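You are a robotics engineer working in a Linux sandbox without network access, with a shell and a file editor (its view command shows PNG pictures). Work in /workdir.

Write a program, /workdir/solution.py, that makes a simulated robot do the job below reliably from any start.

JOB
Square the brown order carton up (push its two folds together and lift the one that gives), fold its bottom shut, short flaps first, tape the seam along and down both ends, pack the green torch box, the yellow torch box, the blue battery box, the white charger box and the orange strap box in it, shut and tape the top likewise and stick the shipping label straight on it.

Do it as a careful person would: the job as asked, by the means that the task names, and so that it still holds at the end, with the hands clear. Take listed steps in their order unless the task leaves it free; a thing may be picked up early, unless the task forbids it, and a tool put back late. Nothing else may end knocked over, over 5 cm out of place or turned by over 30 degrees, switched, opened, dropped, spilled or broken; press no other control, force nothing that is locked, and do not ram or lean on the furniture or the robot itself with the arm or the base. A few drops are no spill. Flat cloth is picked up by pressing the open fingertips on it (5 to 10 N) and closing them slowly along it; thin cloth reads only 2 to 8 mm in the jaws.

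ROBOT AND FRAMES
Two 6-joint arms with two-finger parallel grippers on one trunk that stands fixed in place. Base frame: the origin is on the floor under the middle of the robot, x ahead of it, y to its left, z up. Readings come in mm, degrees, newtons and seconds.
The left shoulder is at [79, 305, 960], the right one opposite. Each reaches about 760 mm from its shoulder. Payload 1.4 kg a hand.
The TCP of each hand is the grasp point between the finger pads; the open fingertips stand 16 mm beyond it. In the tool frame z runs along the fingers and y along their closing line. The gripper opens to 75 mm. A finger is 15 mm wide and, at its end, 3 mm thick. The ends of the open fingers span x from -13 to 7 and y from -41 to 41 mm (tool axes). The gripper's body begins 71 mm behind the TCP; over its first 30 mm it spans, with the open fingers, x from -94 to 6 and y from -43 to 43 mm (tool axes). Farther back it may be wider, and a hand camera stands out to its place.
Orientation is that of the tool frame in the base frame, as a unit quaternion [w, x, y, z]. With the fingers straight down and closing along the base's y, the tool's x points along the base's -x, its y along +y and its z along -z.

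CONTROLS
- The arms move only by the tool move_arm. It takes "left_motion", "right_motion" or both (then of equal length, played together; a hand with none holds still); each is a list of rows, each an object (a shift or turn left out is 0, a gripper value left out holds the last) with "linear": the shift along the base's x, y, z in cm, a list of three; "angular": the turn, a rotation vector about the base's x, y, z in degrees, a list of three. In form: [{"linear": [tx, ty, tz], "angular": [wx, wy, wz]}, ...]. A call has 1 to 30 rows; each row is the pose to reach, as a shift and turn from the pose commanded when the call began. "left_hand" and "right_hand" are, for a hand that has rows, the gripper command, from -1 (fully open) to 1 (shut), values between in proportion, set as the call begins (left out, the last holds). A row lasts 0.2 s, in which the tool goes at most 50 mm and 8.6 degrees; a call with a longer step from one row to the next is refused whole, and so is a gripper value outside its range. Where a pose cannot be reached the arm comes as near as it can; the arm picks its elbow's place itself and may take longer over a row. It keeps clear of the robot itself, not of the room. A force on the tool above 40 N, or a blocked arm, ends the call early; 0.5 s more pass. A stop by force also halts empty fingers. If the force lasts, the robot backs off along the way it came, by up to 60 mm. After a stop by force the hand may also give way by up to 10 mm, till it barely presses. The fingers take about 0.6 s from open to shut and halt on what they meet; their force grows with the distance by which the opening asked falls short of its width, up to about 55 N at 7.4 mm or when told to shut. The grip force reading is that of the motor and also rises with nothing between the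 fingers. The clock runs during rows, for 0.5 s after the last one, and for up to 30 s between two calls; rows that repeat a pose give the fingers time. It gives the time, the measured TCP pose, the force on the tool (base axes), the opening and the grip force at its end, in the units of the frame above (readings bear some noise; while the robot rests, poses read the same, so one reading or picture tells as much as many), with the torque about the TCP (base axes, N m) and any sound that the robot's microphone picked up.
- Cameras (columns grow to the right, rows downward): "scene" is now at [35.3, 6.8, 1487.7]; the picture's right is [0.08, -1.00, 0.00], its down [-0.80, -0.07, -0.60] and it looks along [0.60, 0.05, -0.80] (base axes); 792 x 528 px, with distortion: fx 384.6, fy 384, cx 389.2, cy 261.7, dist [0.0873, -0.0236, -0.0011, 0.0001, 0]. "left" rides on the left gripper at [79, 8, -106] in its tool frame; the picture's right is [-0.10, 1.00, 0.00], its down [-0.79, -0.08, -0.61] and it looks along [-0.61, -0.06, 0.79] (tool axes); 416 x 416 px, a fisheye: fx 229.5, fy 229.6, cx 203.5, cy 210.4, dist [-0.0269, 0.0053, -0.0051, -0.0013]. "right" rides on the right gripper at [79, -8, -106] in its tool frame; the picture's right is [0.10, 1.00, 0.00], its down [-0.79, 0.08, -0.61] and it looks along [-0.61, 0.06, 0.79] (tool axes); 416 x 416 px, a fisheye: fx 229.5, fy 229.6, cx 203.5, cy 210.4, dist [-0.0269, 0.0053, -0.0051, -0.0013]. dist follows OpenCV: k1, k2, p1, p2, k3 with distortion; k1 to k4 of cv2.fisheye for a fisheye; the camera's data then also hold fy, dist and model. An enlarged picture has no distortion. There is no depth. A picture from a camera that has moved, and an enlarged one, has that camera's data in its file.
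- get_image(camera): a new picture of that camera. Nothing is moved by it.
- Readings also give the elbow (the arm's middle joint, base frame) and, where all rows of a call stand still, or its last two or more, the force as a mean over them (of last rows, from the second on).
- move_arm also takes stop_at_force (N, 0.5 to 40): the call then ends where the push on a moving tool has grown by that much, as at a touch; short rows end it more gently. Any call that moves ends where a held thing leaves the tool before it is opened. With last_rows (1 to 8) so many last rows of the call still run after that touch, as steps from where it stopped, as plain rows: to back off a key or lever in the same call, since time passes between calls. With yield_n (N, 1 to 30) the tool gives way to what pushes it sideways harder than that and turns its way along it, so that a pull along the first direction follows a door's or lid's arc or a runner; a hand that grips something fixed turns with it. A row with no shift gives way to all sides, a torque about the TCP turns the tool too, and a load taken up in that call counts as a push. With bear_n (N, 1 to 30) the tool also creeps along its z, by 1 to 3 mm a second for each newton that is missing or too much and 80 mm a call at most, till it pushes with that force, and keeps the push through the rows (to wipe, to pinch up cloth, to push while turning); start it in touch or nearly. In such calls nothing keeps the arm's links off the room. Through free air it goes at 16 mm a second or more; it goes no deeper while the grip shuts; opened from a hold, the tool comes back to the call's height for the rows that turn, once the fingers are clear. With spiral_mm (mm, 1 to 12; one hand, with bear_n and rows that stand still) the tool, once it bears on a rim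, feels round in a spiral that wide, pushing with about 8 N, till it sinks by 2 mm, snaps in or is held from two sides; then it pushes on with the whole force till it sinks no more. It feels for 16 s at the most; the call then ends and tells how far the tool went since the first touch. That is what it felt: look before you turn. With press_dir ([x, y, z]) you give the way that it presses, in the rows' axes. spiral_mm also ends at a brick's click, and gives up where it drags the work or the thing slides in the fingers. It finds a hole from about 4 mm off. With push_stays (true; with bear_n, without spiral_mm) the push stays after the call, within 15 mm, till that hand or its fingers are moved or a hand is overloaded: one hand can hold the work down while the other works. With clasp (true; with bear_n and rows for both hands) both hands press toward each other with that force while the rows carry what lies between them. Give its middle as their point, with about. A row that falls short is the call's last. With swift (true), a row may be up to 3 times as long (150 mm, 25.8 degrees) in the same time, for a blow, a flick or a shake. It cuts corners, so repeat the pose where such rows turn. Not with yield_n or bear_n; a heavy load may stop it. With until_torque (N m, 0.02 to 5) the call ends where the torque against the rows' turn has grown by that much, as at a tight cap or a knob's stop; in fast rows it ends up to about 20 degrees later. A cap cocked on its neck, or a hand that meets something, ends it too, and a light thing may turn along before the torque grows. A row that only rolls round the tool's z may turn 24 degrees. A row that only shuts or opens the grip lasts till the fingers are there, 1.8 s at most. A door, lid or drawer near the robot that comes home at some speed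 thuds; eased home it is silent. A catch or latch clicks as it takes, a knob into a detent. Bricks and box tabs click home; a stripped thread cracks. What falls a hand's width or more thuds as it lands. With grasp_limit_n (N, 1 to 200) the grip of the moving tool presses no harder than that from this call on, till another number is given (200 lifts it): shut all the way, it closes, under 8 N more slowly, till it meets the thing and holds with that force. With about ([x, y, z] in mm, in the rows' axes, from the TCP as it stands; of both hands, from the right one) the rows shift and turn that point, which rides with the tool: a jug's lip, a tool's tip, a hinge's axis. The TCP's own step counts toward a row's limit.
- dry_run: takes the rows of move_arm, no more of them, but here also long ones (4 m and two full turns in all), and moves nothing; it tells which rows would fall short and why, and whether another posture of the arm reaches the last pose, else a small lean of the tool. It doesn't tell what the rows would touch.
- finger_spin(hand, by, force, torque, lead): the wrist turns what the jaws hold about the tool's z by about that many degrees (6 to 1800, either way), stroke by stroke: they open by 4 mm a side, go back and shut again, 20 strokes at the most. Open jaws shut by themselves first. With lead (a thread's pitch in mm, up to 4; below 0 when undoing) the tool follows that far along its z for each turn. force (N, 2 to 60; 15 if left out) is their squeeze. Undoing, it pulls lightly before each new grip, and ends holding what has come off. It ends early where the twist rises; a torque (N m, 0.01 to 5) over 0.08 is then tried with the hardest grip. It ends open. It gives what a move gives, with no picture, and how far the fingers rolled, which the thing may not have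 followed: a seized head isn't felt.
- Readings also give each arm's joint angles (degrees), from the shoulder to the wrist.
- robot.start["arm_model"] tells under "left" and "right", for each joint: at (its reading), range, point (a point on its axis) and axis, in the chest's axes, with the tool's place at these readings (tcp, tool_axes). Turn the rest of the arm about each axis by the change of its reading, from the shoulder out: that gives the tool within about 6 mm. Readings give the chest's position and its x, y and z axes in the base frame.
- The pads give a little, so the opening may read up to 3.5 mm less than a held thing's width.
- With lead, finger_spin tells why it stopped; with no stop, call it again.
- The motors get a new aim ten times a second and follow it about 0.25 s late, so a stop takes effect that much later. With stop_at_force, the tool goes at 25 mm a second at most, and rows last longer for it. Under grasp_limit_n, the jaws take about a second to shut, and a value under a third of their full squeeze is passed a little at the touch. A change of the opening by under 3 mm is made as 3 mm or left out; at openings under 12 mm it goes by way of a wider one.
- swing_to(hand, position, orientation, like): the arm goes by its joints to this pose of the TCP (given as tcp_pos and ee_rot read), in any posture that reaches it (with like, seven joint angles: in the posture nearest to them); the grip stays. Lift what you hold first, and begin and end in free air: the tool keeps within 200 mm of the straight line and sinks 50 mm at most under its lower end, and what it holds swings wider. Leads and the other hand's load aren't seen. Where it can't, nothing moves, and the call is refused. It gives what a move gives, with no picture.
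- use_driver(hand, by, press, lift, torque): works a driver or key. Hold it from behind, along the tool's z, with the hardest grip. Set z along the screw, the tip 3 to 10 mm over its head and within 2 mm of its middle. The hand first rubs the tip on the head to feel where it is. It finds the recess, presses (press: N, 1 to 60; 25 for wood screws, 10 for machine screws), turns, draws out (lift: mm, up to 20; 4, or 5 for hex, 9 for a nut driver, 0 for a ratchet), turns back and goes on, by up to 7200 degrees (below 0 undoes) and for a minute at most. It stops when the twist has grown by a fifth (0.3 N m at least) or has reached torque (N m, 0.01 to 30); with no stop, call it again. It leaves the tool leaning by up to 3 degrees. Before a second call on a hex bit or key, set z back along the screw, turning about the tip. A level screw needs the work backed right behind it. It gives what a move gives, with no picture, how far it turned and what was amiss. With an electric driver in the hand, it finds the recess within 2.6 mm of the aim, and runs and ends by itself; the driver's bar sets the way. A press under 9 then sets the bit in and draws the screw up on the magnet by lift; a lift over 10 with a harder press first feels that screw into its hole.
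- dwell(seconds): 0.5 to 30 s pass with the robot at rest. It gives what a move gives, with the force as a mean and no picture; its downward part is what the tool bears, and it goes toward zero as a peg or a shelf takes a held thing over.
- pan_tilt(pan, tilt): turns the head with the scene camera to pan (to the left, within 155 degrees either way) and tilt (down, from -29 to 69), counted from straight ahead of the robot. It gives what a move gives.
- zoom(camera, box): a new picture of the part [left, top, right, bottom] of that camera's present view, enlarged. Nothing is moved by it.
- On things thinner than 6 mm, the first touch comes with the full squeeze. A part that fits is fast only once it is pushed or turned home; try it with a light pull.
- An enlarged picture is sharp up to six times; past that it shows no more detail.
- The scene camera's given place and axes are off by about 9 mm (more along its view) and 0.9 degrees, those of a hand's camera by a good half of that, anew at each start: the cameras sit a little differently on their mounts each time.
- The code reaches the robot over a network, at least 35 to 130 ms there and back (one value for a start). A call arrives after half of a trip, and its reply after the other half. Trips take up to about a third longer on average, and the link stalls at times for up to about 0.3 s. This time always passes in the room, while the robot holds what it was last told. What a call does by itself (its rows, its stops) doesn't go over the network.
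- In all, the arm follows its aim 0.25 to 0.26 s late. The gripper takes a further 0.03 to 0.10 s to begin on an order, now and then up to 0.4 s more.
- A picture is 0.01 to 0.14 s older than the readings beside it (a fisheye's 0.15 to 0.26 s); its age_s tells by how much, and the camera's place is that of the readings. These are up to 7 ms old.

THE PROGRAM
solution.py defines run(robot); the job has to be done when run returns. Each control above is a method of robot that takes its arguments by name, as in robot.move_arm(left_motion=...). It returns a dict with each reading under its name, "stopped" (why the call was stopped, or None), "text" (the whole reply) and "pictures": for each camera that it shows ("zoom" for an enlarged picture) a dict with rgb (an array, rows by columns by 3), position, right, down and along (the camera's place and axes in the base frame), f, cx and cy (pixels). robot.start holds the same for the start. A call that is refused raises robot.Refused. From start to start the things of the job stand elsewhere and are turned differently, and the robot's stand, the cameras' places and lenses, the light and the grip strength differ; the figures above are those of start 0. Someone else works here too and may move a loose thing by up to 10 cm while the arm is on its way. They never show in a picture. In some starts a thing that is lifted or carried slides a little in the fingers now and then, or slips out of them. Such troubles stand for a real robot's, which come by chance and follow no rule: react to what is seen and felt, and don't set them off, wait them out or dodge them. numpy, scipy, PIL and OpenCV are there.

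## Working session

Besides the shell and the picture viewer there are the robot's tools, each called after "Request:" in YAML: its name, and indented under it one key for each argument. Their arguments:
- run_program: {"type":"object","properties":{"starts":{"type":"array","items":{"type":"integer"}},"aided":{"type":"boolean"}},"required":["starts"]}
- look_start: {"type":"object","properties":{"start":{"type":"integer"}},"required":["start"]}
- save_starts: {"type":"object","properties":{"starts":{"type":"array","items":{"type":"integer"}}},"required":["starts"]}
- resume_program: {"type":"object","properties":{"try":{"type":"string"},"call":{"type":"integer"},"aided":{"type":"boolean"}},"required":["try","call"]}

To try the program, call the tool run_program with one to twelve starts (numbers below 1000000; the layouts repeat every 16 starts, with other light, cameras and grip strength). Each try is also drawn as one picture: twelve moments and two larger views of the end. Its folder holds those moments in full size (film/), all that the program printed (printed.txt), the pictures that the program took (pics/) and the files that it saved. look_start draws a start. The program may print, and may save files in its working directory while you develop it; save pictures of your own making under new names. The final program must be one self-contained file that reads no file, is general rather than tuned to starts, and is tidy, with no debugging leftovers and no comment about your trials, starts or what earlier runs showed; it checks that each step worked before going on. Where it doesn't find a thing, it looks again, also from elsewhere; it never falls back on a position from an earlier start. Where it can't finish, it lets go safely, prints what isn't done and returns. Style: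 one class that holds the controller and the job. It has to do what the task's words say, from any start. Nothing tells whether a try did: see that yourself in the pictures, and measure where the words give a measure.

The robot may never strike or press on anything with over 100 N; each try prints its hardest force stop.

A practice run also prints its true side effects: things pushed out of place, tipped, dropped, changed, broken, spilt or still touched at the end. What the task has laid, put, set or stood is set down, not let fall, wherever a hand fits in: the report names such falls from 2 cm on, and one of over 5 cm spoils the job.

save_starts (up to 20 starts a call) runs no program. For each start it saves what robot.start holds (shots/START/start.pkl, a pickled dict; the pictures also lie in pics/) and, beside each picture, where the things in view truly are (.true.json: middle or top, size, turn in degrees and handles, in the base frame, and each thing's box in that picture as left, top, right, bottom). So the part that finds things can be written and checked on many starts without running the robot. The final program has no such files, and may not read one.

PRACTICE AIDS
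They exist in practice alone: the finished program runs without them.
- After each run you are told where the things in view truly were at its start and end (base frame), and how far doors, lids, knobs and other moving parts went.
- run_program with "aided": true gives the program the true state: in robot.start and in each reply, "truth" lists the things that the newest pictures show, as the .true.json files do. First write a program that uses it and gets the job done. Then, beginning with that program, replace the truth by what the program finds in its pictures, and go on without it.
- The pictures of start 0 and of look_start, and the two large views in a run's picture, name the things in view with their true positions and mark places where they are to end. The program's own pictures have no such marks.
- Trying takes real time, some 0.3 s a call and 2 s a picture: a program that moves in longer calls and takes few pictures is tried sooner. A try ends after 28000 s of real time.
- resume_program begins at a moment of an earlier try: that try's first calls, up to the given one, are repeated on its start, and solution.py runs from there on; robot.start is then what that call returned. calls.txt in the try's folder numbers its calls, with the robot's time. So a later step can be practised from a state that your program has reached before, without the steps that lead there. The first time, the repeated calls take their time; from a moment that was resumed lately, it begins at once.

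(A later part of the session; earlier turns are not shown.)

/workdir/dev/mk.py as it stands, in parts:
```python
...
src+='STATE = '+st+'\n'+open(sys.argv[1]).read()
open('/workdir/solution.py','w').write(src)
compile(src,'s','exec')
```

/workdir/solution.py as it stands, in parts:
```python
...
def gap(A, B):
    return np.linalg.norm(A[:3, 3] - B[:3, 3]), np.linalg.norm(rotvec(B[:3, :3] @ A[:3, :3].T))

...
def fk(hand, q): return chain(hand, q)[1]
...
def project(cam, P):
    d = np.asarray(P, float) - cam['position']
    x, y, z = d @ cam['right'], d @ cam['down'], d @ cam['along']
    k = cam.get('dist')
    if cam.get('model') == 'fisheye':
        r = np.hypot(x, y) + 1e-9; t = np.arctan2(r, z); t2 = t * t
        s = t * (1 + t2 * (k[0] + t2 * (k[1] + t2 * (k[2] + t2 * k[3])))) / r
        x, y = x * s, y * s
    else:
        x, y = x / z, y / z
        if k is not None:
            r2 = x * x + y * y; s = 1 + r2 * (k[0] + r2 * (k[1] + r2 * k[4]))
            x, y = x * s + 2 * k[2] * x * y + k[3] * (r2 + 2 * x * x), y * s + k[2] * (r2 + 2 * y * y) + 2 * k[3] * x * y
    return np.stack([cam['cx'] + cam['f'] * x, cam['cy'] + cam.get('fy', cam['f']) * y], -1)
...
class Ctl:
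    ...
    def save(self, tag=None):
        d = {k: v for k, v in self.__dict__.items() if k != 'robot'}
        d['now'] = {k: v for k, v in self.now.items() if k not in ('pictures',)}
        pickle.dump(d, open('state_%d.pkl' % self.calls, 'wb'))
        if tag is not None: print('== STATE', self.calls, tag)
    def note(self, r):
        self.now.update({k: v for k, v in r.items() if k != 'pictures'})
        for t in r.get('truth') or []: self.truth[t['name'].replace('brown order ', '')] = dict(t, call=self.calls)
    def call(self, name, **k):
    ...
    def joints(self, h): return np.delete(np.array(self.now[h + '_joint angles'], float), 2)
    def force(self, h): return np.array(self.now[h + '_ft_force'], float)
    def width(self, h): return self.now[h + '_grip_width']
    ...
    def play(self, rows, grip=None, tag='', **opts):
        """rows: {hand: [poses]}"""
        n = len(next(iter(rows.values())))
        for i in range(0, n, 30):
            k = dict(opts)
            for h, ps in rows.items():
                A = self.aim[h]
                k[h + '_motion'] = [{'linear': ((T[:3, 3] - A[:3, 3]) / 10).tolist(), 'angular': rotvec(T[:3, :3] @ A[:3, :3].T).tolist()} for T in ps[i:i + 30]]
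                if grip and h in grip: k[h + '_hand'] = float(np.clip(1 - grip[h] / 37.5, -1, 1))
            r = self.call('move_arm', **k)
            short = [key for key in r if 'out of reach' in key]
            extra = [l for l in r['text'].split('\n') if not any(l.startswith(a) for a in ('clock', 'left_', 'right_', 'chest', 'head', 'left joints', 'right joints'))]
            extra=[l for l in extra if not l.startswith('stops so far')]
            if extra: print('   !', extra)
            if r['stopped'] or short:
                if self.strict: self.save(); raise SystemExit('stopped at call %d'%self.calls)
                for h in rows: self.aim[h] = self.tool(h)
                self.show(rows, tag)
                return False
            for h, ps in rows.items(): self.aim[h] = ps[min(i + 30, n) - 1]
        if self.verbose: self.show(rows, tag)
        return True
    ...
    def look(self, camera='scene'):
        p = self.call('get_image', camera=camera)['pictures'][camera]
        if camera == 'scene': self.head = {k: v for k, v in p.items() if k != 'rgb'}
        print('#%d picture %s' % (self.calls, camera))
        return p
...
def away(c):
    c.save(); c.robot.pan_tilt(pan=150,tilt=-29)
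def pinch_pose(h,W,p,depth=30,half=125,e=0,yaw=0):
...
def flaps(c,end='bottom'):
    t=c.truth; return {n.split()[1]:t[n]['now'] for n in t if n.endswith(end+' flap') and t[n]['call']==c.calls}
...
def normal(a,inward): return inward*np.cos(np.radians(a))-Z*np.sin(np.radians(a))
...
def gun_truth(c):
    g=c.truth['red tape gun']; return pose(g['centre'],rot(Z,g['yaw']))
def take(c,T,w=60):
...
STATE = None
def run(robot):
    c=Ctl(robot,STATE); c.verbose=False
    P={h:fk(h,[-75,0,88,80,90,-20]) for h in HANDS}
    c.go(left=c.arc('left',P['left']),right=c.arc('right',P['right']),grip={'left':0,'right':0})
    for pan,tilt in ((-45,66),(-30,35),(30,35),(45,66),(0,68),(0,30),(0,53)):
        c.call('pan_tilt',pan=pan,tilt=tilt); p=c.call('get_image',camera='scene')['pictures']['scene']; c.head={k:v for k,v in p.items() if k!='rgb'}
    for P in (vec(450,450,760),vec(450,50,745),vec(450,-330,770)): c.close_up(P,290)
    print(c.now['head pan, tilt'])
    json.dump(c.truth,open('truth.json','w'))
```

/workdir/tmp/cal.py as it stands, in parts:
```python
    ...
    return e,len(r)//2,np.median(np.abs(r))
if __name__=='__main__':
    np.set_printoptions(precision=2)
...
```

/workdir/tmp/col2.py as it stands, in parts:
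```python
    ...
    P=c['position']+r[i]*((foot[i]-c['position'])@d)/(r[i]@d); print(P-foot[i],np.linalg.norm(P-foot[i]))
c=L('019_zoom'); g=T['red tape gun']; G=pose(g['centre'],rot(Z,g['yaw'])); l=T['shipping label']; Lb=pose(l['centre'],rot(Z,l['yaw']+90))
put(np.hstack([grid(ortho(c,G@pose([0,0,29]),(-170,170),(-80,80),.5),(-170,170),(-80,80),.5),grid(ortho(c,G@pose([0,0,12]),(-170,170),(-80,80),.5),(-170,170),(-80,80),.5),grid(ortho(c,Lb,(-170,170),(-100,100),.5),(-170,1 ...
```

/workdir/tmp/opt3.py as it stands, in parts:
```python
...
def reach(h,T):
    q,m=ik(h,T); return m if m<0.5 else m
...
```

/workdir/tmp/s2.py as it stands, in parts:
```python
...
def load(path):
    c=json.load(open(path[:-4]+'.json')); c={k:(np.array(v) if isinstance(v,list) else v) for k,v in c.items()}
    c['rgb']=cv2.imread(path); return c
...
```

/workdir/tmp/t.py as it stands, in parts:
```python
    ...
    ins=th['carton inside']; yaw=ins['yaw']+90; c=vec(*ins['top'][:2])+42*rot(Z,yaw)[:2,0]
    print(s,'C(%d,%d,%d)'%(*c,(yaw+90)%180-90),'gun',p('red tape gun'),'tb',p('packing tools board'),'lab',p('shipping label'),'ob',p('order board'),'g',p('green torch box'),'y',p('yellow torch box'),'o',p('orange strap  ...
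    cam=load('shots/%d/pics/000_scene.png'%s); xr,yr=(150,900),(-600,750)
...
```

```bash
mkdir -p /workdir/src; cd /workdir/src; cat > a_base.py <<'E'
"""Sets up, packs, tapes and labels an order carton with two arms.

Lengths are in mm, angles in degrees and forces in N. Poses are 4 x 4 matrices in the base frame.
A solid is a (pose, half sizes) pair; beads are rows of (x, y, z, radius).
"""
import itertools

import cv2
import numpy as np
from scipy.optimize import least_squares, minimize
from scipy.spatial.transform import Rotation

X, Y, Z = np.eye(3)
TABLE = 740.0
BOARD_TOP = TABLE + 8.0

# The arms
HANDS = ('left', 'right')
SIDE = {'left': 1.0, 'right': -1.0}
OTHER = {'left': 'right', 'right': 'left'}
JOINT_LOW = np.array([-148.0, -88.0, 2.0, -88.0, 2.0, -118.0])
JOINT_HIGH = np.array([173.0, 118.0, 175.0, 88.0, 178.0, 118.0])
JOINT_STIFFNESS = np.array([80.0, 80.0, 80.0, 10.0, 10.0, 10.0])  # N m per radian
PARKED = np.array([-75.0, 0.0, 88.0, 80.0, 90.0, -20.0])
WRIST_TO_TCP = np.array([44.0, 0.0, 166.3])
FULL_OPENING = 75.0

# The carton, between its creases
LENGTH, WIDTH, DEPTH, FLAP, CARD = 250.0, 180.0, 96.5, 90.0, 3.5
OPEN, SHUT = (0.0,) * 4, (90.0,) * 4  # angles of the near, far, left and right flap

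GOODS = {'green': (172.0, 56.0, 56.0), 'yellow': (172.0, 56.0, 56.0), 'blue': (72.0, 40.0, 22.0),
         'white': (70.0, 40.0, 34.0), 'orange': (66.0, 36.0, 24.0)}
LABEL_SIZE = (114.0, 76.0)
LABEL_HEIGHT = BOARD_TOP + 75.0

# The tape gun, in a frame at its middle with x toward the roller and z up as it lies
GUN_HEIGHT = BOARD_TOP + 29.0
GUN_WEIGHT = 4.5
GUN_CENTROID = np.array([12.0, 0.0, 0.0])
ROLLER = np.array([141.5, -50.5, 0.0])
ROLLER_RADIUS = 12.0

# Ranges of hue, saturation and brightness relative to the table top
COLOURS = {
    'brown': ((-9, 20), (0.29, 1.0), (-3, 3)),
    'red': ((-40, -8), (0.6, 9), (-3, 3)),
    'green': ((85, 150), (0.3, 9), (-3, 3)),
    'yellow': ((16, 45), (0.55, 9), (-3, 3)),
    'orange': ((-6, 16), (0.65, 9), (-3, 3)),
    'blue': ((165, 215), (0.24, 0.6), (-0.7, 3)),
    'white': ((-999, 999), (-1, 0.27), (0.12, 3)),
    'slate': ((140, 220), (0.06, 0.24), (-0.95, -0.05)),
}


# ---------------------------------------------------------------- geometry

def vec(*values):
    return np.array(values, float)


def unit(v):
    return np.asarray(v, float) / np.linalg.norm(v)


def rot(axis, degrees):
    """Rotation about an axis; an array of angles gives a stack of matrices."""
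    skew = np.cross(np.eye(3), unit(axis))
    angle = np.radians(np.asarray(degrees, float))[..., None, None]
    return np.eye(3) + np.sin(angle) * skew + (1 - np.cos(angle)) * (skew @ skew)


def to_rotvec(R):
    return np.degrees(Rotation.from_matrix(R).as_rotvec())


def from_rotvec(v):
    return Rotation.from_rotvec(np.radians(v)).as_matrix()


def frame(z, x):
    """Rotation with the given z axis whose x axis is nearest to x."""
    z = unit(z)
    x = unit(x - z * np.dot(x, z))
    return np.column_stack([x, np.cross(z, x), z])


def pose(p=(0, 0, 0), R=np.eye(3)):
    p = np.asarray(p, float)
    T = np.zeros(np.broadcast_shapes(p.shape[:-1], R.shape[:-2]) + (4, 4))
    T[..., :3, :3], T[..., :3, 3], T[..., 3, 3] = R, p, 1
    return T


def level(x, y, yaw, z=TABLE):
    return pose((x, y, z), rot(Z, yaw))


def heading(T):
    return np.degrees(np.arctan2(T[1, 0], T[0, 0]))


def wrap(angle, period=360):
    return (angle + period / 2) % period - period / 2


def inverse(T):
    return pose(-T[:3, :3].T @ T[:3, 3], T[:3, :3].T)


def apply(T, points):
    return np.asarray(points, float) @ T[:3, :3].T + T[:3, 3]


def shifted(T, shift):
    return pose(T[..., :3, 3] + shift, T[..., :3, :3])


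def blend(A, B, share):
    turn = from_rotvec(share * to_rotvec(B[:3, :3] @ A[:3, :3].T))
    return pose(A[:3, 3] + share * (B[:3, 3] - A[:3, 3]), turn @ A[:3, :3])


def rows_between(A, B, step, turn):
    """How many rows of the given length it takes from one pose to another."""
    return max(np.linalg.norm(A[:3, 3] - B[:3, 3]) / step, np.linalg.norm(to_rotvec(B[:3, :3] @ A[:3, :3].T)) / turn)


def solid(T, centre, size):
    return T @ pose(centre), np.asarray(size, float) / 2


def corners(solids):
    signs = np.array(list(itertools.product((-1, 1), repeat=3)))
    return [apply(T, signs * half) for T, half in solids]


def strung(*capsules):
    """Beads along capsules, each given as (one end, other end, radius)."""
    rows = []
    for a, b, radius in capsules:
        count = int(np.ceil(np.linalg.norm(np.subtract(b, a)) / max(radius, 12))) + 1
        rows.append(np.linspace((*a, radius), (*b, radius), count))
    return np.vstack(rows)


def placed(T, beads):
    centres = beads[:, :3] @ np.swapaxes(T[..., :3, :3], -1, -2) + T[..., None, :3, 3]
    return np.concatenate([centres, np.broadcast_to(beads[:, 3:], centres.shape[:-1] + (1,))], -1)


def gap_to_solids(beads, solids):
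    """Least distance from each set of beads to the table and the solids."""
    gaps = beads[..., 2] - TABLE
    for T, half in solids:
        beyond = np.abs((beads[..., :3] - T[:3, 3]) @ T[:3, :3]) - half
        outside = np.maximum(beyond, 0)
        gaps = np.minimum(gaps, np.sqrt(np.einsum('...i,...i', outside, outside)) + np.minimum(beyond.max(-1), 0))
    return (gaps - beads[..., 3]).min(-1)


def gap_to_beads(beads, others):
    a, b = beads[..., :3], others[:, :3]
    squares = (a * a).sum(-1)[..., None] + (b * b).sum(-1) - 2 * a @ b.T
    return ((np.sqrt(np.maximum(squares, 0)) - others[:, 3]).min(-1) - beads[..., 3]).min(-1)


# ---------------------------------------------------------------- the arms

DOWN = frame(-Z, -X)
LINK_BEADS = (strung(((0, 0, 0), (0, 0, 264), 38)),
              strung(((0, 0, 0), (-60, 0, 0), 42), ((-60, 0, 0), (-60, 0, 245), 38), ((-60, -15, 245), (-60, 15, 245), 36)),
              strung(((0, 0, 0), (0, 0, 74), 30), ((-65, 0, 74), (0, 0, 74), 33)))
UPPER_BEADS = len(LINK_BEADS[0]) + 4  # upper arm and elbow: these stay clear of the bench
TRUNK = solid(pose(), (-110, 0, 900), (280, 500, 1400))


def links(hand, q):
    """Frames of the upper arm, forearm, wrist link and tool for joint angles (or a stack of them)."""
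    sign = -SIDE[hand]
    q = np.moveaxis(np.asarray(q, float), -1, 0)
    upper = pose((60, -300 * sign, 960), rot(Z, sign * q[0])) @ pose((20, 0, 0), rot(Y, q[1]))
    fore = upper @ pose((0, 0, 264), rot(Y, q[2]))
    wrist = fore @ pose((-60, 0, 245), rot(Y, q[3]))
    tool = wrist @ pose((0, 0, 74), rot(X, sign * (q[4] - 90)) @ rot(Z, sign * q[5])) @ pose(WRIST_TO_TCP)
    return upper, fore, wrist, tool


def forward(hand, q):
    return links(hand, q)[3]


def solve(hand, T):
    """Joint angles for a tool pose (or a stack), and their margin from the limits: negative where out of reach."""
    sign = -SIDE[hand]
    T = np.asarray(T)
    R = T[..., :3, :3]
    wrist = T[..., :3, 3] - R @ WRIST_TO_TCP - (60, -300 * sign, 960)
    yaw = np.arctan2(wrist[..., 1], wrist[..., 0])
    M = rot(Z, -np.degrees(yaw)) @ R
    lean = -np.arcsin(np.clip(M[..., 1, 2], -1, 1))
    pitch = (np.arctan2(M[..., 0, 2], M[..., 2, 2]) + 1.2) % (2 * np.pi) - 1.2
    roll = np.arctan2(M[..., 1, 0], M[..., 1, 1])
    radius = np.hypot(wrist[..., 0], wrist[..., 1])
    out, up = radius - 20 - 74 * np.sin(pitch), wrist[..., 2] - 74 * np.cos(pitch)
    upper, fore, span = 264.0, np.hypot(60, 245), np.hypot(out, up)
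    bend = np.arccos(np.clip((span ** 2 - upper ** 2 - fore ** 2) / (2 * upper * fore), -1, 1))
    shoulder = np.arctan2(out, up) - np.arctan2(fore * np.sin(bend), upper + fore * np.cos(bend))
    elbow = bend + np.arctan2(60, 245)
    q = np.degrees(np.stack([sign * yaw, shoulder, elbow, pitch - shoulder - elbow, np.pi / 2 + sign * lean, sign * roll], -1))
    margin = np.minimum(q - JOINT_LOW, JOINT_HIGH - q).min(-1)
    return q, np.minimum(np.minimum(margin, 0.7 * (upper + fore - span)), 0.5 * (radius - 30))


def jacobian(hand, q, point):
    """Joint torques (N m) per newton pushed at a point."""
    upper, fore, wrist, tool = links(hand, q)
    sign, hub = -SIDE[hand], apply(wrist, (0, 0, 74))
    axes = [sign * Z, upper[:3, 1], upper[:3, 1], upper[:3, 1], sign * wrist[:3, 0], sign * tool[:3, 2]]
    pivots = [vec(60, -300 * sign, 960), upper[:3, 3], fore[:3, 3], wrist[:3, 3], hub, hub]
    return np.cross(axes, point - np.array(pivots)) / 1000


def loaded(hand, T, *pushes):
    """The pose to command so that the soft arm rests at T while it exerts each (force, point)."""
    q, margin = solve(hand, T)
    if margin < -5:
        return T
    torques = sum(jacobian(hand, q, point) @ force for force, point in pushes)
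    return forward(hand, q + np.degrees(torques / JOINT_STIFFNESS))


def hand_beads(hand, opening):
    camera = (85, 8 * SIDE[hand], -118)
    parts = [((-44, 0, -170), (-44, 0, -95), 31), ((-20, -20, -80), (-20, 20, -80), 27), ((-68, -20, -80), (-68, 20, -80), 27),
             ((-90, 0, -112), (-90, 0, -112), 22), (camera, camera, 24), ((15, 0, -118), (55, 0, -118), 14)]
    for side in (1, -1):
        for back, z, out, radius in ((-72, -55, 10, 15), (-38, -33, 6, 12), (-20, -12, 3, 8), (0, 9, 1, 6)):
            y = side * (opening / 2 + out)
            parts.append(((back, y, z), (7 - radius, y, z), radius))
    return strung(*parts)


def at_tip(tip, R, x=-3.0, y=0.0):
    """Tool pose that has the given point of its fingertips at tip."""
    return pose(tip - R @ vec(x, y, 16), R)


# ---------------------------------------------------------------- the things

def carton_solids(body, shear, upper, lower):
    """Walls and flaps. body is at the middle of the walls, with z along the tube and y along its length."""
    across, along = WIDTH / 2 * np.sin(np.radians(shear)), WIDTH / 2 * np.cos(np.radians(shear))
    walls = ((level(-across, along, 180, 0), LENGTH, DEPTH), (level(across, -along, 0, 0), LENGTH, DEPTH),
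             (level(0, LENGTH / 2, shear, 0), WIDTH, DEPTH - 8), (level(0, -LENGTH / 2, shear + 180, 0), WIDTH, DEPTH - 8))
    solids = []
    for (wall, span, depth), up, down in zip(walls, upper, lower):
        wall = body @ wall @ pose((CARD / 2, 0, 0))
        solids.append(solid(wall, (0, 0, 0), (CARD, span + CARD, depth)))
        for end, angle in ((1, up), (-1, down)):
            hinge = wall @ pose((0, 0, end * depth / 2), rot(Y, -end * angle))
            solids.append(solid(hinge, (0, 0, end * FLAP / 2), (CARD, span - 3, FLAP)))
    return solids


def gun_solids(G):
    return [solid(G, (35, 8.5, 0), (108, 62, 58)), solid(G, (35, 8.5, 0), (62, 108, 58)),
            solid(G, (-87, -17, 0), (134, 26, 30)), solid(G, (115, -38, 0), (80, 50, 56))]


def gun_red_parts(G):
    angles = np.radians(np.arange(0, 360, 20))
    hub = np.column_stack([35 + 36 * np.cos(angles), 8.5 + 36 * np.sin(angles), np.full(len(angles), 27.0)])
    return [apply(G, hub)] + corners([solid(G, (-87, -17, 0), (130, 20, 26))])


GUN_BEADS = strung(((-140, -17, 0), (-20, -17, 0), 17), ((35, 8.5, 0), (35, 8.5, 0), 56), ((70, -30, 0), (118, -40, 0), 30),
                   ((141.5, -50.5, -15), (141.5, -50.5, 15), 13))


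def sign_solid(foot):
    """The instruction card, which leans back from its foot."""
    return solid(foot @ pose(R=rot(Y, 35)), (0, 0, 150), (2, 424, 300))


# ---------------------------------------------------------------- pictures

def project(view, points):
    d = np.asarray(points, float) - view['position']
    x, y, z = d @ view['right'], d @ view['down'], d @ view['along']
    k = view.get('dist')
    if view.get('model') == 'fisheye':
        r = np.hypot(x, y) + 1e-9
        t = np.arctan2(r, z)
        scale = t * np.polyval([*k[::-1], 1], t * t) / r
        x, y = x * scale, y * scale
    else:
        x, y = x / np.maximum(z, 1), y / np.maximum(z, 1)
        if k is not None:
            r2 = np.minimum(x * x + y * y, 2.5)
            scale = 1 + r2 * (k[0] + r2 * (k[1] + r2 * k[4]))
            x, y = x * scale + 2 * k[2] * x * y + k[3] * (r2 + 2 * x * x), y * scale + k[2] * (r2 + 2 * y * y) + 2 * k[3] * x * y
    return np.stack([view['cx'] + view['f'] * x, view['cy'] + view.get('fy', view['f']) * y], -1)


def on_plane(view, pixels, height):
    """Where the rays through pixels meet a level plane."""
    axes = np.array([view['right'], view['down'], view['along']])
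    focus = vec(view['f'], view.get('fy', view['f']))
    slopes = (np.asarray(pixels, float) - (view['cx'], view['cy'])) / focus
    for _ in range(12):
        rays = np.concatenate([slopes, np.ones(slopes.shape[:-1] + (1,))], -1) @ axes
        slopes = slopes + (pixels - project(view, view['position'] + 100 * rays)) / focus
    return view['position'] + rays * ((height - view['position'][2]) / rays[..., 2])[..., None]


def remounted(view, error):
    """A view corrected by its camera's mounting error: a shift and a rotation vector in its own axes."""
    axes = np.column_stack([view['right'], view['down'], view['along']])
    right, down, along = (axes @ from_rotvec(error[3:])).T
    return dict(view, position=view['position'] + axes @ error[:3], right=right, down=down, along=along)


def halved(view):
    small = cv2.resize(view['rgb'], None, fx=0.5, fy=0.5, interpolation=cv2.INTER_AREA)
    return dict(view, rgb=small, f=view['f'] / 2, cx=view['cx'] / 2 - 0.25, cy=view['cy'] / 2 - 0.25)


def table_grid(step):
    xs, ys = np.meshgrid(np.arange(1000, 200, -step), np.arange(750, -650, -step), indexing='ij')
    return np.stack([xs, ys, np.full(xs.shape, TABLE + 6)], -1)


def sampled(view, image, points):
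    """An image's values at points in the room, and which of the points are in view."""
    pixels = project(view, points).astype(np.float32)
    rays = points - view['position']
    seen = (rays @ view['along'] > 0.5 * np.linalg.norm(rays, axis=-1)) & (pixels > 12).all(-1)
    seen &= (pixels < np.array(image.shape[1::-1]) - 12).all(-1)
    return cv2.remap(image, pixels[..., 0], pixels[..., 1], cv2.INTER_CUBIC, borderMode=cv2.BORDER_REPLICATE), seen


def mounting_error(views):
    """The head camera's mounting error that makes its views of the table agree with one another."""
    step, error = 1.5, np.zeros(6)
    grid, spread = table_grid(step), vec(6, 6, 9, 0.6, 0.6, 0.6)
    tracking = dict(winSize=(19, 19), maxLevel=2)

    def flattened(view):
        image, seen = sampled(view, cv2.cvtColor(view['rgb'], cv2.COLOR_RGB2GRAY).astype(np.float32), grid)
        image = np.log(cv2.GaussianBlur(image, (0, 0), 1.2).clip(0) + 10)
        image = np.clip(128 + 250 * (image - cv2.GaussianBlur(image, (0, 0), 10)), 0, 255).astype(np.uint8)
        return image, cv2.erode(seen.astype(np.uint8), np.ones((21, 21)))

    def residuals(error, matches):
        gaps = [on_plane(remounted(views[i], error), a, TABLE + 6) - on_plane(remounted(views[j], error), b, TABLE + 6)
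                for i, j, a, b in matches]
        return np.concatenate([0.5 * error / spread] + [gap[:, :2].ravel() for gap in gaps])

    for _ in range(2):
        now = [remounted(view, error) for view in views]
        flats, matches = [flattened(view) for view in now], []
        for i, j in itertools.combinations(range(len(views)), 2):
            here = cv2.goodFeaturesToTrack(flats[i][0], 400, 0.02, 8, mask=flats[i][1] & flats[j][1])
            if here is None:
                continue
            there, found, _ = cv2.calcOpticalFlowPyrLK(flats[i][0], flats[j][0], here, None, **tracking)
            back, found_back, _ = cv2.calcOpticalFlowPyrLK(flats[j][0], flats[i][0], there, None, **tracking)
            good = (found & found_back)[:, 0].astype(bool) & (np.linalg.norm(back - here, axis=-1)[:, 0] < 0.4)
            a, b = (grid[0, 0] - step * np.pad(cells[good, 0, ::-1], ((0, 0), (0, 1))) for cells in (here, there))
            matches.append((i, j, project(now[i], a), project(now[j], b)))
        for scale in (2, 0.5):
            error = least_squares(residuals, error, loss='cauchy', f_scale=scale, x_scale=spread, args=(matches,)).x
    return error


def chroma(view):
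    """Per pixel: red against blue, green against both, and brightness, all logarithmic."""
    red, green, blue = np.moveaxis(np.log(view['rgb'].astype(np.float32) + 4), -1, 0)
    return np.dstack([red - blue, green - (red + blue) / 2, (red + green + blue) / 3])


def table_tint(view):
    """The commonest greyish chroma on the table plane."""
    values, seen = sampled(view, cv2.blur(chroma(view), (3, 3)), table_grid(8.0)[:-15])
    values = values[seen & (np.abs(values[..., 0]) < 0.35) & (np.abs(values[..., 1]) < 0.12) & (values[..., 2] > 4.3)]
    trials = np.arange(-0.35, 0.35, 0.005)
    near = np.abs(values[:, :1] - trials) < 0.025
    return np.median(values[near[:, near.sum(0).argmax()], :2], 0)


def tones(view, tint):
    """Hue, saturation and brightness of each pixel, relative to the table top."""
    warm, green, light = np.moveaxis(cv2.GaussianBlur(chroma(view), (0, 0), 0.6), -1, 0)
    warm, green = warm - tint[0], green - tint[1]
    saturation = np.hypot(warm, green)
    table = (saturation < 0.045) & (light > 4.2)
    light = light - np.median(light[table] if table.mean() > 0.02 else light)
    return (np.degrees(np.arctan2(green, warm)) + 90) % 360 - 90, saturation, light


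def likeness(view, colour):
    """Per pixel: 1 where it has the colour, -1 where it has another, 0 where that can't be told."""
    hue, saturation, light = view['tones']
    score = np.ones_like(hue)
    for values, (low, high), soft in zip(view['tones'], COLOURS[colour], (3, min(0.12, abs(COLOURS[colour][1][0]) / 2), 0.1)):
        score = np.minimum(score, np.minimum(values - low, high - values) / soft)
    score = score.clip(-1, 1)
    if colour == 'slate':
        score[(score < 0) & ((saturation > 0.1) | (light < -0.7) | (light > 0.25))] = 0
    elif colour in GOODS:
        score[(score < 0) & ((light < -1.05) | ((light > 0.2) & (saturation < 0.5)))] = 0
    return score * view['unhidden']


def outline(view, parts):
    """The picture's area that convex parts, each given by its points, cover together."""
    cover = np.zeros(view['rgb'].shape[:2], np.uint8)
    for points in parts:
        hull = cv2.convexHull(np.round(16 * project(view, points).clip(-2000, 3000)).astype(np.int32))
        cv2.fillConvexPoly(cover, hull, 255, cv2.LINE_AA, 4)
    return cover


def agreement(view, score, parts):
    """How well an outline fits: 1 if the colour fills it and nothing around it, 0 or less if it doesn't."""
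    inside = outline(view, parts) > 127
    ring = cv2.dilate(inside.astype(np.uint8), np.ones((9, 9))).astype(bool) & ~inside
    known = np.abs(score[inside]).sum() + 0.15 * inside.sum() + 1
    return 1.15 * score[inside].sum() / known - score[ring].clip(0).sum() / (ring.sum() + 1)


def fitted(view, score, model, guess, steps, rounds=2):
    """The parameters near guess at which the outline of model(*parameters) covers the best-scoring pixels."""
    steps, weights = np.asarray(steps, float), score.astype(np.float32).ravel() / 255
    move = np.zeros(len(steps))

    def cost(move):
        return 0.5 * move @ move - outline(view, model(*(guess + move * steps))).ravel() @ weights

    for size in (1.0, -0.4)[:rounds]:
        simplex = move + size * np.vstack([np.zeros(len(steps)), np.eye(len(steps))])
        move = minimize(cost, move, method='Nelder-Mead', options=dict(initial_simplex=simplex, xatol=0.03, fatol=1e9, maxfev=500)).x
    return guess + move * steps


def patches(view, score, height, size):
    """Middles of the largest patches of a colour over the table, joined across gaps of a given size."""
    joined = cv2.morphologyEx((score > 0.3).astype(np.uint8), cv2.MORPH_CLOSE, np.ones((size, size)))
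    _, _, stats, middles = cv2.connectedComponentsWithStats(joined)
    order = 1 + np.argsort(-stats[1:, cv2.CC_STAT_AREA])
    points = on_plane(view, middles[order[stats[order, cv2.CC_STAT_AREA] > 25]], height)
    return points[(points[:, 0] > 120) & (points[:, 0] < 1000) & (np.abs(points[:, 1]) < 800)][:10]


E
cat > b_motion.py <<'E'
class CartonPacker:
    """The controller and the job. A step that goes wrong raises RuntimeError."""

    def __init__(self, robot):
        self.robot = robot
        self.reading = dict(robot.start)
        self.aim = {hand: self.tool(hand) for hand in HANDS}
        self.opening = {hand: FULL_OPENING for hand in HANDS}
        self.load = {hand: None for hand in HANDS}  # beads of what each hand carries, in its tool frame
        self.sounds = []
        self.random = np.random.default_rng(0)
        self.head = None
        self.mount = np.zeros(6)
        self.tint = {}
        self.solids = {'trunk': [TRUNK]}
        self.poses = {}
        self.place = None  # the carton's x, y and yaw
        self.lying = True
        self.shear = 2.0  # angle between its walls
        self.upper = self.lower = OPEN  # its flaps that face up (or the robot), and the others

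    # ------------------------------------------------------------ moving

    def call(self, control, **arguments):
        try:
            reply = getattr(self.robot, control)(**arguments)
        except self.robot.Refused as refusal:
            raise RuntimeError(f'{control} was refused: {refusal}') from None
        self.reading.update(reply)
        self.sounds += (reply.get('heard') or '').split(', ')
        return reply

    def tool(self, hand):
        w, x, y, z = self.reading[hand + '_ee_rot']
        return pose(self.reading[hand + '_tcp_pos'], Rotation.from_quat([x, y, z, w]).as_matrix())

    def width(self, hand):
        return self.reading[hand + '_grip_width']

    def lag(self, hand, point=(0, 0, 16)):
        """How far a point of the tool stays behind its commanded place."""
        return apply(self.aim[hand], point) - apply(self.tool(hand), point)

    def play(self, rows, grip=None):
        """Run rows of poses, given by hand, with the grippers set to the given openings."""
        count = len(next(iter(rows.values())))
        self.opening.update(grip or {})
        for first in range(0, count, 30):
            arguments = {hand + '_hand': float(1 - 2 * opening / FULL_OPENING) for hand, opening in (grip or {}).items()}
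            for hand, poses in rows.items():
                A = self.aim[hand]
                arguments[hand + '_motion'] = [
                    {'linear': ((T[:3, 3] - A[:3, 3]) / 10).tolist(), 'angular': to_rotvec(T[:3, :3] @ A[:3, :3].T).tolist()}
                    for T in poses[first:first + 30]]
            reply = self.call('move_arm', **arguments)
            trouble = reply['stopped'] or next((key for key in reply if 'out of reach' in key), None)
            if trouble:
                before, self.aim = self.aim, {hand: self.tool(hand) for hand in HANDS}
                if 'left the tool' not in trouble or any(self.load[hand] is not None for hand in rows):
                    raise RuntimeError(trouble)
                # Nothing was meant to be held: the fingers only came free of something they touched.
                lags = sum(np.linalg.norm(np.array(poses[first:first + 30])[:, :3, 3] - self.aim[hand][:3, 3], axis=1)
                           for hand, poses in rows.items())
                rest = {hand: list(poses[first + lags.argmin():]) for hand, poses in rows.items()}
                return self.go(**{**before, **rest}, rest=0)
            self.aim = {**self.aim, **{hand: poses[first:first + 30][-1] for hand, poses in rows.items()}}

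    def go(self, left=None, right=None, step=35.0, turn=7.0, rest=1, grip=None):
        """Move straight through one pose or a list of poses for each hand; step and turn limit a row."""
        ways = {hand: way if isinstance(way, list) else [way] for hand, way in zip(HANDS, (left, right)) if way is not None}
        rows, at = {hand: [] for hand in ways}, self.aim
        for index in range(max(map(len, ways.values()))):
            to = {hand: way[min(index, len(way) - 1)] for hand, way in ways.items()}
            count = max(1, int(np.ceil(max(rows_between(at[hand], to[hand], step, turn) for hand in ways) - 1e-6)))
            for hand in ways:
                rows[hand] += [blend(at[hand], to[hand], (row + 1) / count) for row in range(count)]
            at = to
        self.play({hand: poses + poses[-1:] * rest for hand, poses in rows.items()}, grip)

    def go_both(self, pairs, **options):
        self.go(*([pair[hand] for pair in pairs] for hand in HANDS), **options)

    def grip(self, hand, opening, rest=4):
        self.play({hand: [self.aim[hand]] * rest}, {hand: opening})

    def beads(self, hand, q=None, opening=None):
        """An arm with its hand and load as beads, at joint angles (or a stack of them)."""
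        q = solve(hand, self.aim[hand])[0] if q is None else q
        parts = hand_beads(hand, max(self.opening[hand], self.width(hand)) if opening is None else opening)
        if self.load[hand] is not None:
            parts = np.vstack([parts, self.load[hand]])
        return np.concatenate([placed(T, beads) for T, beads in zip(links(hand, q), (*LINK_BEADS, parts))], -2)

    def obstacles(self, *ignored):
        return [part for name, parts in self.solids.items() if name not in ignored for part in parts]

    def room(self, hand, poses, obstacles, opening=None):
        """Clearance from the obstacles at each pose, cut down where a joint is near its limit."""
        q, margin = solve(hand, poses)
        return np.minimum(gap_to_solids(self.beads(hand, q, opening)[..., UPPER_BEADS:, :], obstacles), 4 * margin - 8)

    def route(self, hand, goal, opening, other):
        """Joint angles along a smooth way to goal that keeps clear of all that is known and of the other arm's beads."""
        start = solve(hand, self.aim[hand])[0]
        obstacles = self.obstacles()

        def ways(bends, count):
            t = np.linspace(0, 1, count)[:, None]
            q = start + (goal - start) * t + 3 * t * (1 - t) * ((1 - t) * bends[..., None, :6] + t * bends[..., None, 6:])
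            return q.clip(np.minimum(JOINT_LOW + 4, np.minimum(start, goal)), np.maximum(JOINT_HIGH - 4, np.maximum(start, goal)))

        def gaps(q):
            beads = self.beads(hand, q, max(opening, self.width(hand)))
            solved, margin = solve(hand, forward(hand, q))
            unsound = (np.abs(solved - q).max(-1) > 1) | (margin < 0)
            return np.minimum(gap_to_solids(beads[..., UPPER_BEADS:, :], obstacles), gap_to_beads(beads, other) - 20) - 60 * unsound

        ends, t = gaps(np.array([start, goal])), np.linspace(0, 1, 24)
        wanted = np.minimum(40, np.minimum(ends[0] + 100 * t, ends[1] + 100 * (1 - t)))
        best, spread = np.zeros(12), np.tile([30.0, 30, 35, 35, 25, 35], 2)
        for attempt in range(9):
            if (gaps(ways(best, 24)) > wanted - 4 - attempt).all():
                break
            bends = np.vstack([best, best + spread * self.random.normal(size=(90, 12))])
            costs = ((wanted - gaps(ways(bends, 24))).clip(0) ** 2).sum(1) + 0.01 * (bends ** 2).sum(1)
            best, spread = bends[costs.argmin()], 0.75 * spread
        way = ways(best, 121)
        if gaps(way).min() < min(ends.min() - 5, 5):
            raise RuntimeError(f'the {hand} arm has no free way')
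        return way

    def travel(self, left=None, right=None, grip=None, step=38.0):
        """Take one arm after the other through free air to a pose, or to joint angles."""
        for hand, goal in zip(HANDS, (left, right)):
            if goal is None:
                continue
            if goal.ndim == 2:
                goal, margin = solve(hand, goal)
                if margin < 0:
                    raise RuntimeError(f'the {hand} arm does not reach that far')
            opening = (grip or {}).get(hand, self.opening[hand])
            poses = forward(hand, self.route(hand, goal, opening, self.beads(OTHER[hand])))
            done = np.cumsum([0] + [rows_between(A, B, step, step / 5.5) for A, B in zip(poses, poses[1:])])
            if done[-1] > 0.02 or opening != self.opening[hand]:
                rows = list(poses[np.searchsorted(done, np.linspace(0, done[-1], int(done[-1]) + 2)[1:-1])]) + [poses[-1]]
                self.go(**{hand: rows}, step=48, turn=8.4, grip={hand: opening} if grip and hand in grip else None)

    def park(self, *hands):
        self.travel(**{hand: PARKED for hand in hands or HANDS})

E
cat > c_sight.py <<'E'
    # ------------------------------------------------------------ seeing

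    def prepared(self, view, camera):
        """A view with its colours worked out and the robot's own parts masked."""
        if camera not in self.tint:
            self.tint[camera] = table_tint(view)
        hidden = np.zeros(view['rgb'].shape[:2], np.uint8)
        for hand in set(HANDS) - {camera}:
            beads = self.beads(hand, solve(hand, self.tool(hand))[0], self.width(hand))
            depths = (beads[:, :3] - view['position']) @ view['along']
            beads, depths = beads[depths > 60], depths[depths > 60]
            for pixel, radius in zip(project(view, beads[:, :3]), view['f'] * (1.15 * beads[:, 3] + 11) / depths):
                cv2.circle(hidden, tuple(int(value) for value in pixel.clip(-9000, 9000)), int(radius), 1, -1)
        return dict(view, tones=tones(view, self.tint[camera]), unhidden=1.0 - hidden)

    def overview(self):
        view = remounted(self.call('get_image', camera='scene')['pictures']['scene'], self.mount)
        self.head = dict(view, size=view['rgb'].shape[1::-1], rgb=None)
        return self.prepared(view, 'scene')

    def close_up(self, point, radius):
        """An enlarged view from the head of what lies within radius of a point."""
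        size = np.array(self.head['size'])
        half = radius * self.head['f'] / np.dot(point - self.head['position'], self.head['along'])
        half = np.clip(half, size[1] / 12, size[1] / 2) * size / size[1]
        middle = np.clip(project(self.head, point), half, size - half)
        box = [int(value) for value in (*(middle - half), *(middle + half))]
        view = self.call('zoom', camera='scene', box=box)['pictures']['zoom']
        return self.prepared(halved(remounted(view, self.mount)), 'scene')

    def calibrate(self):
        views = []
        for pan, tilt in ((-45, 66), (-30, 35), (30, 35), (45, 66), (0, 68), (0, 53)):
            self.call('pan_tilt', pan=pan, tilt=tilt)
            views.append(self.call('get_image', camera='scene')['pictures']['scene'])
        self.mount = mounting_error(views)

    def search(self, view, colour, model, height, yaws, joined=5):
        """The x, y and yaw at which a model fits a patch of its colour best, and how well."""
        score = likeness(view, colour)
        trials = [vec(x, y, yaw) for x, y, _ in patches(view, score, height, joined) for yaw in yaws]
        trials.sort(key=lambda trial: -agreement(view, score, model(*trial)))
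        found = [fitted(view, score, model, trial, (15, 15, 8), rounds=1) for trial in trials[:5]]
        return max(((place, agreement(view, score, model(*place))) for place in found), key=lambda pair: pair[1], default=(None, -1))

    def locate(self, name, colour, model, height, radius, yaws, guess=None, joined=5, good=0.6):
        """Where a thing is (x, y, yaw). It is looked for at guess, then all over, and then with the head turned."""
        for pan in (0, 30, -30, 0):
            if guess is not None:
                view = self.close_up(vec(*guess[:2], height), radius)
                score = likeness(view, colour)
                place = fitted(view, score, model, np.array(guess, float), (8, 8, 4))
                if agreement(view, score, model(*place)) > good:
                    return place
            if pan:
                self.call('pan_tilt', pan=pan, tilt=50)
            guess, _ = self.search(self.overview(), colour, model, height, yaws, joined)
            if pan:
                self.call('pan_tilt', pan=0, tilt=53)
                self.overview()
        raise RuntimeError(f'the {name} is not to be seen')

    def body(self, place=None, shear=None):
        """Frame at the middle of the carton's walls, with z toward its upper (or near) end."""
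        place = self.place if place is None else place
        if self.lying:
            rise = CARD + WIDTH / 2 * np.sin(np.radians(self.shear if shear is None else shear))
            return level(*place, TABLE + rise) @ pose(R=rot(Y, -90))
        return level(*place, TABLE + DEPTH / 2 + (FLAP if self.lower == OPEN else CARD / 2))

    def carton_at(self, place=None, shear=None, upper=None):
        return carton_solids(self.body(place, shear), self.shear if shear is None else shear,
                             self.upper if upper is None else upper, self.lower)

    def set_carton(self, place=None, **state):
        self.place = self.place if place is None else np.array(place, float)
        vars(self).update(state)
        self.solids['carton'] = self.carton_at()

    def see_carton(self, good=0.6):
        self.set_carton(self.locate('carton', 'brown', lambda *place: corners(self.carton_at(place)), self.body((0, 0, 0))[2, 3] + 40,
                                    260, range(-45, 46, 15), self.place, good=good))

    def see_tube(self):
        """The lying carton's place and the angle between its walls."""
        view = self.close_up(vec(*self.place[:2], TABLE + 70), 290)
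        score = likeness(view, 'brown')

        def model(x, y, yaw, shear):
            return corners(self.carton_at((x, y, yaw), np.clip(shear, 2, 135)))

        x, y, _ = next(iter(patches(view, score, TABLE + 70, 5)), (*self.place[:2], 0))
        found = [fitted(view, score, model, vec(x, y, self.place[2], shear), (12, 12, 5, 12)) for shear in (5, 50, 90)]
        best = max(found, key=lambda parameters: agreement(view, score, model(*parameters)))
        self.set_carton(best[:3], shear=float(np.clip(best[3], 2, 135)))
        if agreement(view, score, model(*best)) < 0.6:
            self.see_carton()

    def see_gun(self):
        guess = self.poses.get('gun')
        place = self.locate('tape gun', 'red', lambda *place: gun_red_parts(level(*place, GUN_HEIGHT)), GUN_HEIGHT + 20, 190,
                            range(0, 360, 15), None if guess is None else (*guess[:2, 3], heading(guess)), joined=25)
        self.set_gun(level(*place, GUN_HEIGHT))

    def set_gun(self, G):
        self.poses['gun'], self.solids['gun'] = G, gun_solids(G)

    def see_label(self):
        def model(*place):
            return corners([solid(level(*place, LABEL_HEIGHT), (0, 0, 0), (*LABEL_SIZE, 0))])

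        guess = self.poses.get('label')
        x, y, yaw = self.locate('label', 'white', model, LABEL_HEIGHT, 110, range(-45, 46, 15),
                                None if guess is None else (*guess[:2, 3], heading(guess)), good=0.4)
        self.poses['label'] = level(x, y, wrap(yaw, 180), LABEL_HEIGHT)
        self.solids['feeder'] = [solid(self.poses['label'], (12, 0, -38), (140, 116, 76))]

    def see_box(self, colour):
        size = GOODS[colour]
        height = BOARD_TOP + size[2] / 2
        guess = self.poses.get(colour)
        place = self.locate(colour + ' box', colour, lambda *place: corners([solid(level(*place, height), (0, 0, 0), size)]), height,
                            size[0] / 2 + 50, range(0, 180, 20), None if guess is None else (*guess[:2, 3], heading(guess)), good=0.35)
        self.poses[colour] = level(*place, height)
        self.solids[colour] = [solid(self.poses[colour], (0, 0, 0), size)]

    def see_fixtures(self, view):
        """The instruction card and the two boards, each of which lies under some of the things."""
        card, fit = self.search(view, 'white', lambda *place: corners([sign_solid(level(*place))]), TABLE + 120, (-15, 0, 15), joined=9)
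        if fit > 0:
            self.solids['card'] = [sign_solid(level(*card))]
        goods = np.mean([self.poses[colour][:2, 3] for colour in GOODS], 0)
        tools = (self.poses['label'][:2, 3] + 2 * self.poses['gun'][:2, 3]) / 3
        for name, size, middle, yaw in (('order board', (210, 320, 8), goods, heading(self.poses['green'])),
                                        ('tools board', (340, 270, 8), tools, heading(self.poses['label']))):
            def model(*place, size=size):
                return corners([solid(level(*place), (0, 0, 4), size)])

            near = self.close_up(vec(*middle, TABLE), 260)
            self.poses[name] = level(*fitted(near, likeness(near, 'slate'), model, vec(*middle, yaw), (25, 25, 4)))
            self.solids[name] = [solid(self.poses[name], (0, 0, 4), size)]

    def survey(self):
        self.travel(PARKED, PARKED, grip={'left': 0, 'right': 0})
        self.calibrate()
        view = self.overview()
        self.see_carton()
        self.see_gun()
        self.see_label()
        for colour in GOODS:
            self.see_box(colour)
        self.see_fixtures(view)

E
cat > z_end.py <<'E'
    def steps(self):
        return [('find the things', self.survey)]

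    def work(self):
        for name, step in self.steps():
            step()


def run(robot):
    CartonPacker(robot).work()
E
cd /workdir; cat > dev/build.py <<'E'
import sys,glob,base64,os
# usage: build.py [final] | [exp=dev/x.py] [from=run:call] [until=step]
def source(): return ''.join(open(f).read() for f in sorted(glob.glob('/workdir/src/*.py')))
if __name__=='__main__':
    a=dict(x.split('=') if '=' in x else (x,1) for x in sys.argv[1:]); s=source()
    if 'final' not in a:
        st=None
        if 'from' in a:
            r,c=a['from'].split(':'); st=base64.b64encode(open(glob.glob('/workdir/runs/%s*/state_%s.pkl'%(r,c))[0],'rb').read()).decode()
        s=s[:s.index('def run(robot)')]+'STATE=%r\nUNTIL=%r\nBEGIN=%r\nVERBOSE=%r\n'%(st,a.get('until'),a.get('begin'),int(a.get('v',0)))+open('/workdir/dev/harness.py').read()
        if 'exp' in a: s+='\n'+open(a['exp']).read()
    compile(s,'solution','exec'); open('/workdir/solution.py','w').write(s)
E
cat > dev/harness.py <<'E'
import pickle, base64, time, traceback, sys
np.set_printoptions(precision=1, suppress=True, linewidth=220)
class Dev(CartonPacker):
    def __init__(s, robot):
        super().__init__(robot); s.calls=0; s.truth={}; s.done=0; s.log=open('log.txt','w')
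        if STATE: vars(s).update(pickle.loads(base64.b64decode(STATE)))
        else: s.note(robot.start)
    def say(s,*a,loud=False):
        print('#%d'%s.calls,*a,file=s.log,flush=True)
        if loud or VERBOSE: print('#%d'%s.calls,*a)
    def save(s):
        d={k:v for k,v in vars(s).items() if k not in('robot','log')}; d['reading']={k:v for k,v in s.reading.items() if k not in('pictures','truth','arm_model','text')}
        pickle.dump(d,open('state_%d.pkl'%s.calls,'wb'))
    def note(s,r):
        for t in r.get('truth') or []: s.truth[t['name'].replace('brown order ','')]=dict(t,call=s.calls)
    def where(s):
        f=sys._getframe(2); names=[]
        while f:
            if f.f_code.co_name not in('call','play','go','go_both','wrapped','work','run','<module>','<lambda>') and f.f_globals is globals(): names.append('%s:%d'%(f.f_code.co_name,f.f_lineno))
            f=f.f_back
        return '<'.join(names[:2])
    def call(s,control,**k):
        s.save(); s.calls+=1; r=super().call(control,**k); s.note(r)
        extra=[l for l in r['text'].split('\n') if not l.startswith(('clock','left_','right_','chest','head','stops so far')) and control=='move_arm']
        if extra: s.say('!',s.where(),extra,loud='heard' not in extra[0])
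        if control in('zoom','get_image'): print('#%d'%s.calls,control,s.where(),s.brief(),file=s.log,flush=True)
        return r
    def brief(s):
        t={n:v for n,v in s.truth.items() if v['call']==s.calls}; c=t.get('carton')
        return (c and (c['centre'],c['yaw'],c['tilt'])), ' '.join('%s %g'%(''.join(w[0] if w!='back' else 'k' for w in n.split()[1:]),v['now']) for n,v in sorted(t.items()) if 'now' in v)
    def play(s,rows,grip=None):
        w=s.where(); super().play(rows,grip)
        for h in rows: print('#%d'%s.calls,w,h[0],'p',s.tool(h)[:3,3],'lag',s.lag(h),'F',np.array(s.reading[h+'_ft_force']),'w',s.width(h),'q',solve(h,s.tool(h))[0].round().astype(int),file=s.log,flush=True)
    def true_body(s):
        t=s.truth; w=[t.get('carton %s wall'%n) for n in('left','right')]
        if all(w) and all(x['call']==s.calls for x in w):
            d=np.subtract(w[0]['centre'],w[1]['centre']); return np.mean([x['centre'] for x in w],0),np.degrees(np.arctan2(-d[0],d[1])),w[0]['now']
    def compare(s,name,args):
        key={'see_gun':('gun','red tape gun'),'see_label':('label','shipping label'),'see_box':(args and args[0],)*2}.get(name)
        if key:
            t=[v for n,v in s.truth.items() if n.startswith(key[1]) and 'size' in v]; P=s.poses[key[0]]
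            if t: s.say(name,key[0],P[:3,3],'err',P[:3,3]-t[0]['centre'],'%.1f'%wrap(heading(P)-t[0]['yaw'],90))
        elif name in('see_carton','see_tube'):
            b=s.true_body(); s.say(name,s.place,'%.1f'%s.shear,b and ('err',s.body()[:3,3]-b[0],round(float(wrap(s.place[2]-b[1],180)),1),b[2]))
        elif name=='see_fixtures':
            t=s.truth.get('order board'); P=s.poses['order board']; B=s.poses['tools board']
            s.say('order',t and (P[:2,3]-t['centre'][:2],round(wrap(heading(P)-t['yaw'],180),1)),'tools',B[:2,3],round(heading(B),1),'label in board',apply(inverse(B),s.poses['label'][:3,3]),'card','card' in s.solids and s.solids['card'][0][0][:3,3])
    def steps(s):
        all_=super().steps()
        def wrap_step(i,name,step):
            def go():
                s.done=i; s.say('STEP',i,name,'t=%.0f'%s.reading['clock'],loud=True); step(); s.done=i+1; s.save()
            return name,go
        first=int(BEGIN) if BEGIN else s.done
        return [wrap_step(i,*x) for i,x in enumerate(all_) if first<=i<(int(UNTIL) if UNTIL else 99)]
def _hook(name):
    def wrapped(s,*a,**k):
        r=getattr(CartonPacker,name)(s,*a,**k); s.compare(name,a); return r
    setattr(Dev,name,wrapped)
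for _n in dir(CartonPacker):
    if _n.startswith('see_'): _hook(_n)
def main(c): c.work()
def run(robot):
    c=Dev(robot)
    try: main(c)
    except Exception as e: c.say('FAILED',repr(e),'<'.join('%s:%d'%(f.name,f.lineno) for f in traceback.extract_tb(e.__traceback__)[:-7:-1]),loud=True)
    c.save(); c.say('END t=%.0f cpu=%.0f'%(c.reading['clock'],time.process_time()),loud=True)
E
python3 dev/build.py && python3 - <<'E'
import sys,time; sys.path.insert(0,'/workdir/dev')
import build, kin
S={}; exec(build.source(),S)
import numpy as np
for h in ('left','right'):
    q=np.array([[10,20,70,40,100,30.],[-40,0,88,80,60,-20]])
    T=S['forward'](h,q); print(np.abs(T[1]-kin.fk(h,q[1])).max(), S['solve'](h,T))
    print(np.abs(S['loaded'](h,T[0],(np.array([1,2,3.]),T[0][:3,3]+5))-kin.loaded(h,T[0],(np.array([1,2,3.]),T[0][:3,3]+5))).max(), len(S['hand_beads'](h,20)),[len(b) for b in S['LINK_BEADS']])
E
```

```text
2.2737367544323206e-13 (array([[ 10.,  20.,  70.,  40., 100.,  30.],
       [-40.,  -0.,  88.,  80.,  60., -20.]]), array([42.6,  8. ]))
4.547473508864641e-13 46 [8, 13, 7]
2.2737367544323206e-13 (array([[ 10.,  20.,  70.,  40., 100.,  30.],
       [-40.,  -0.,  88.,  80.,  60., -20.]]), array([42.6,  8. ]))
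1.1368683772161603e-13 46 [8, 13, 7]
```

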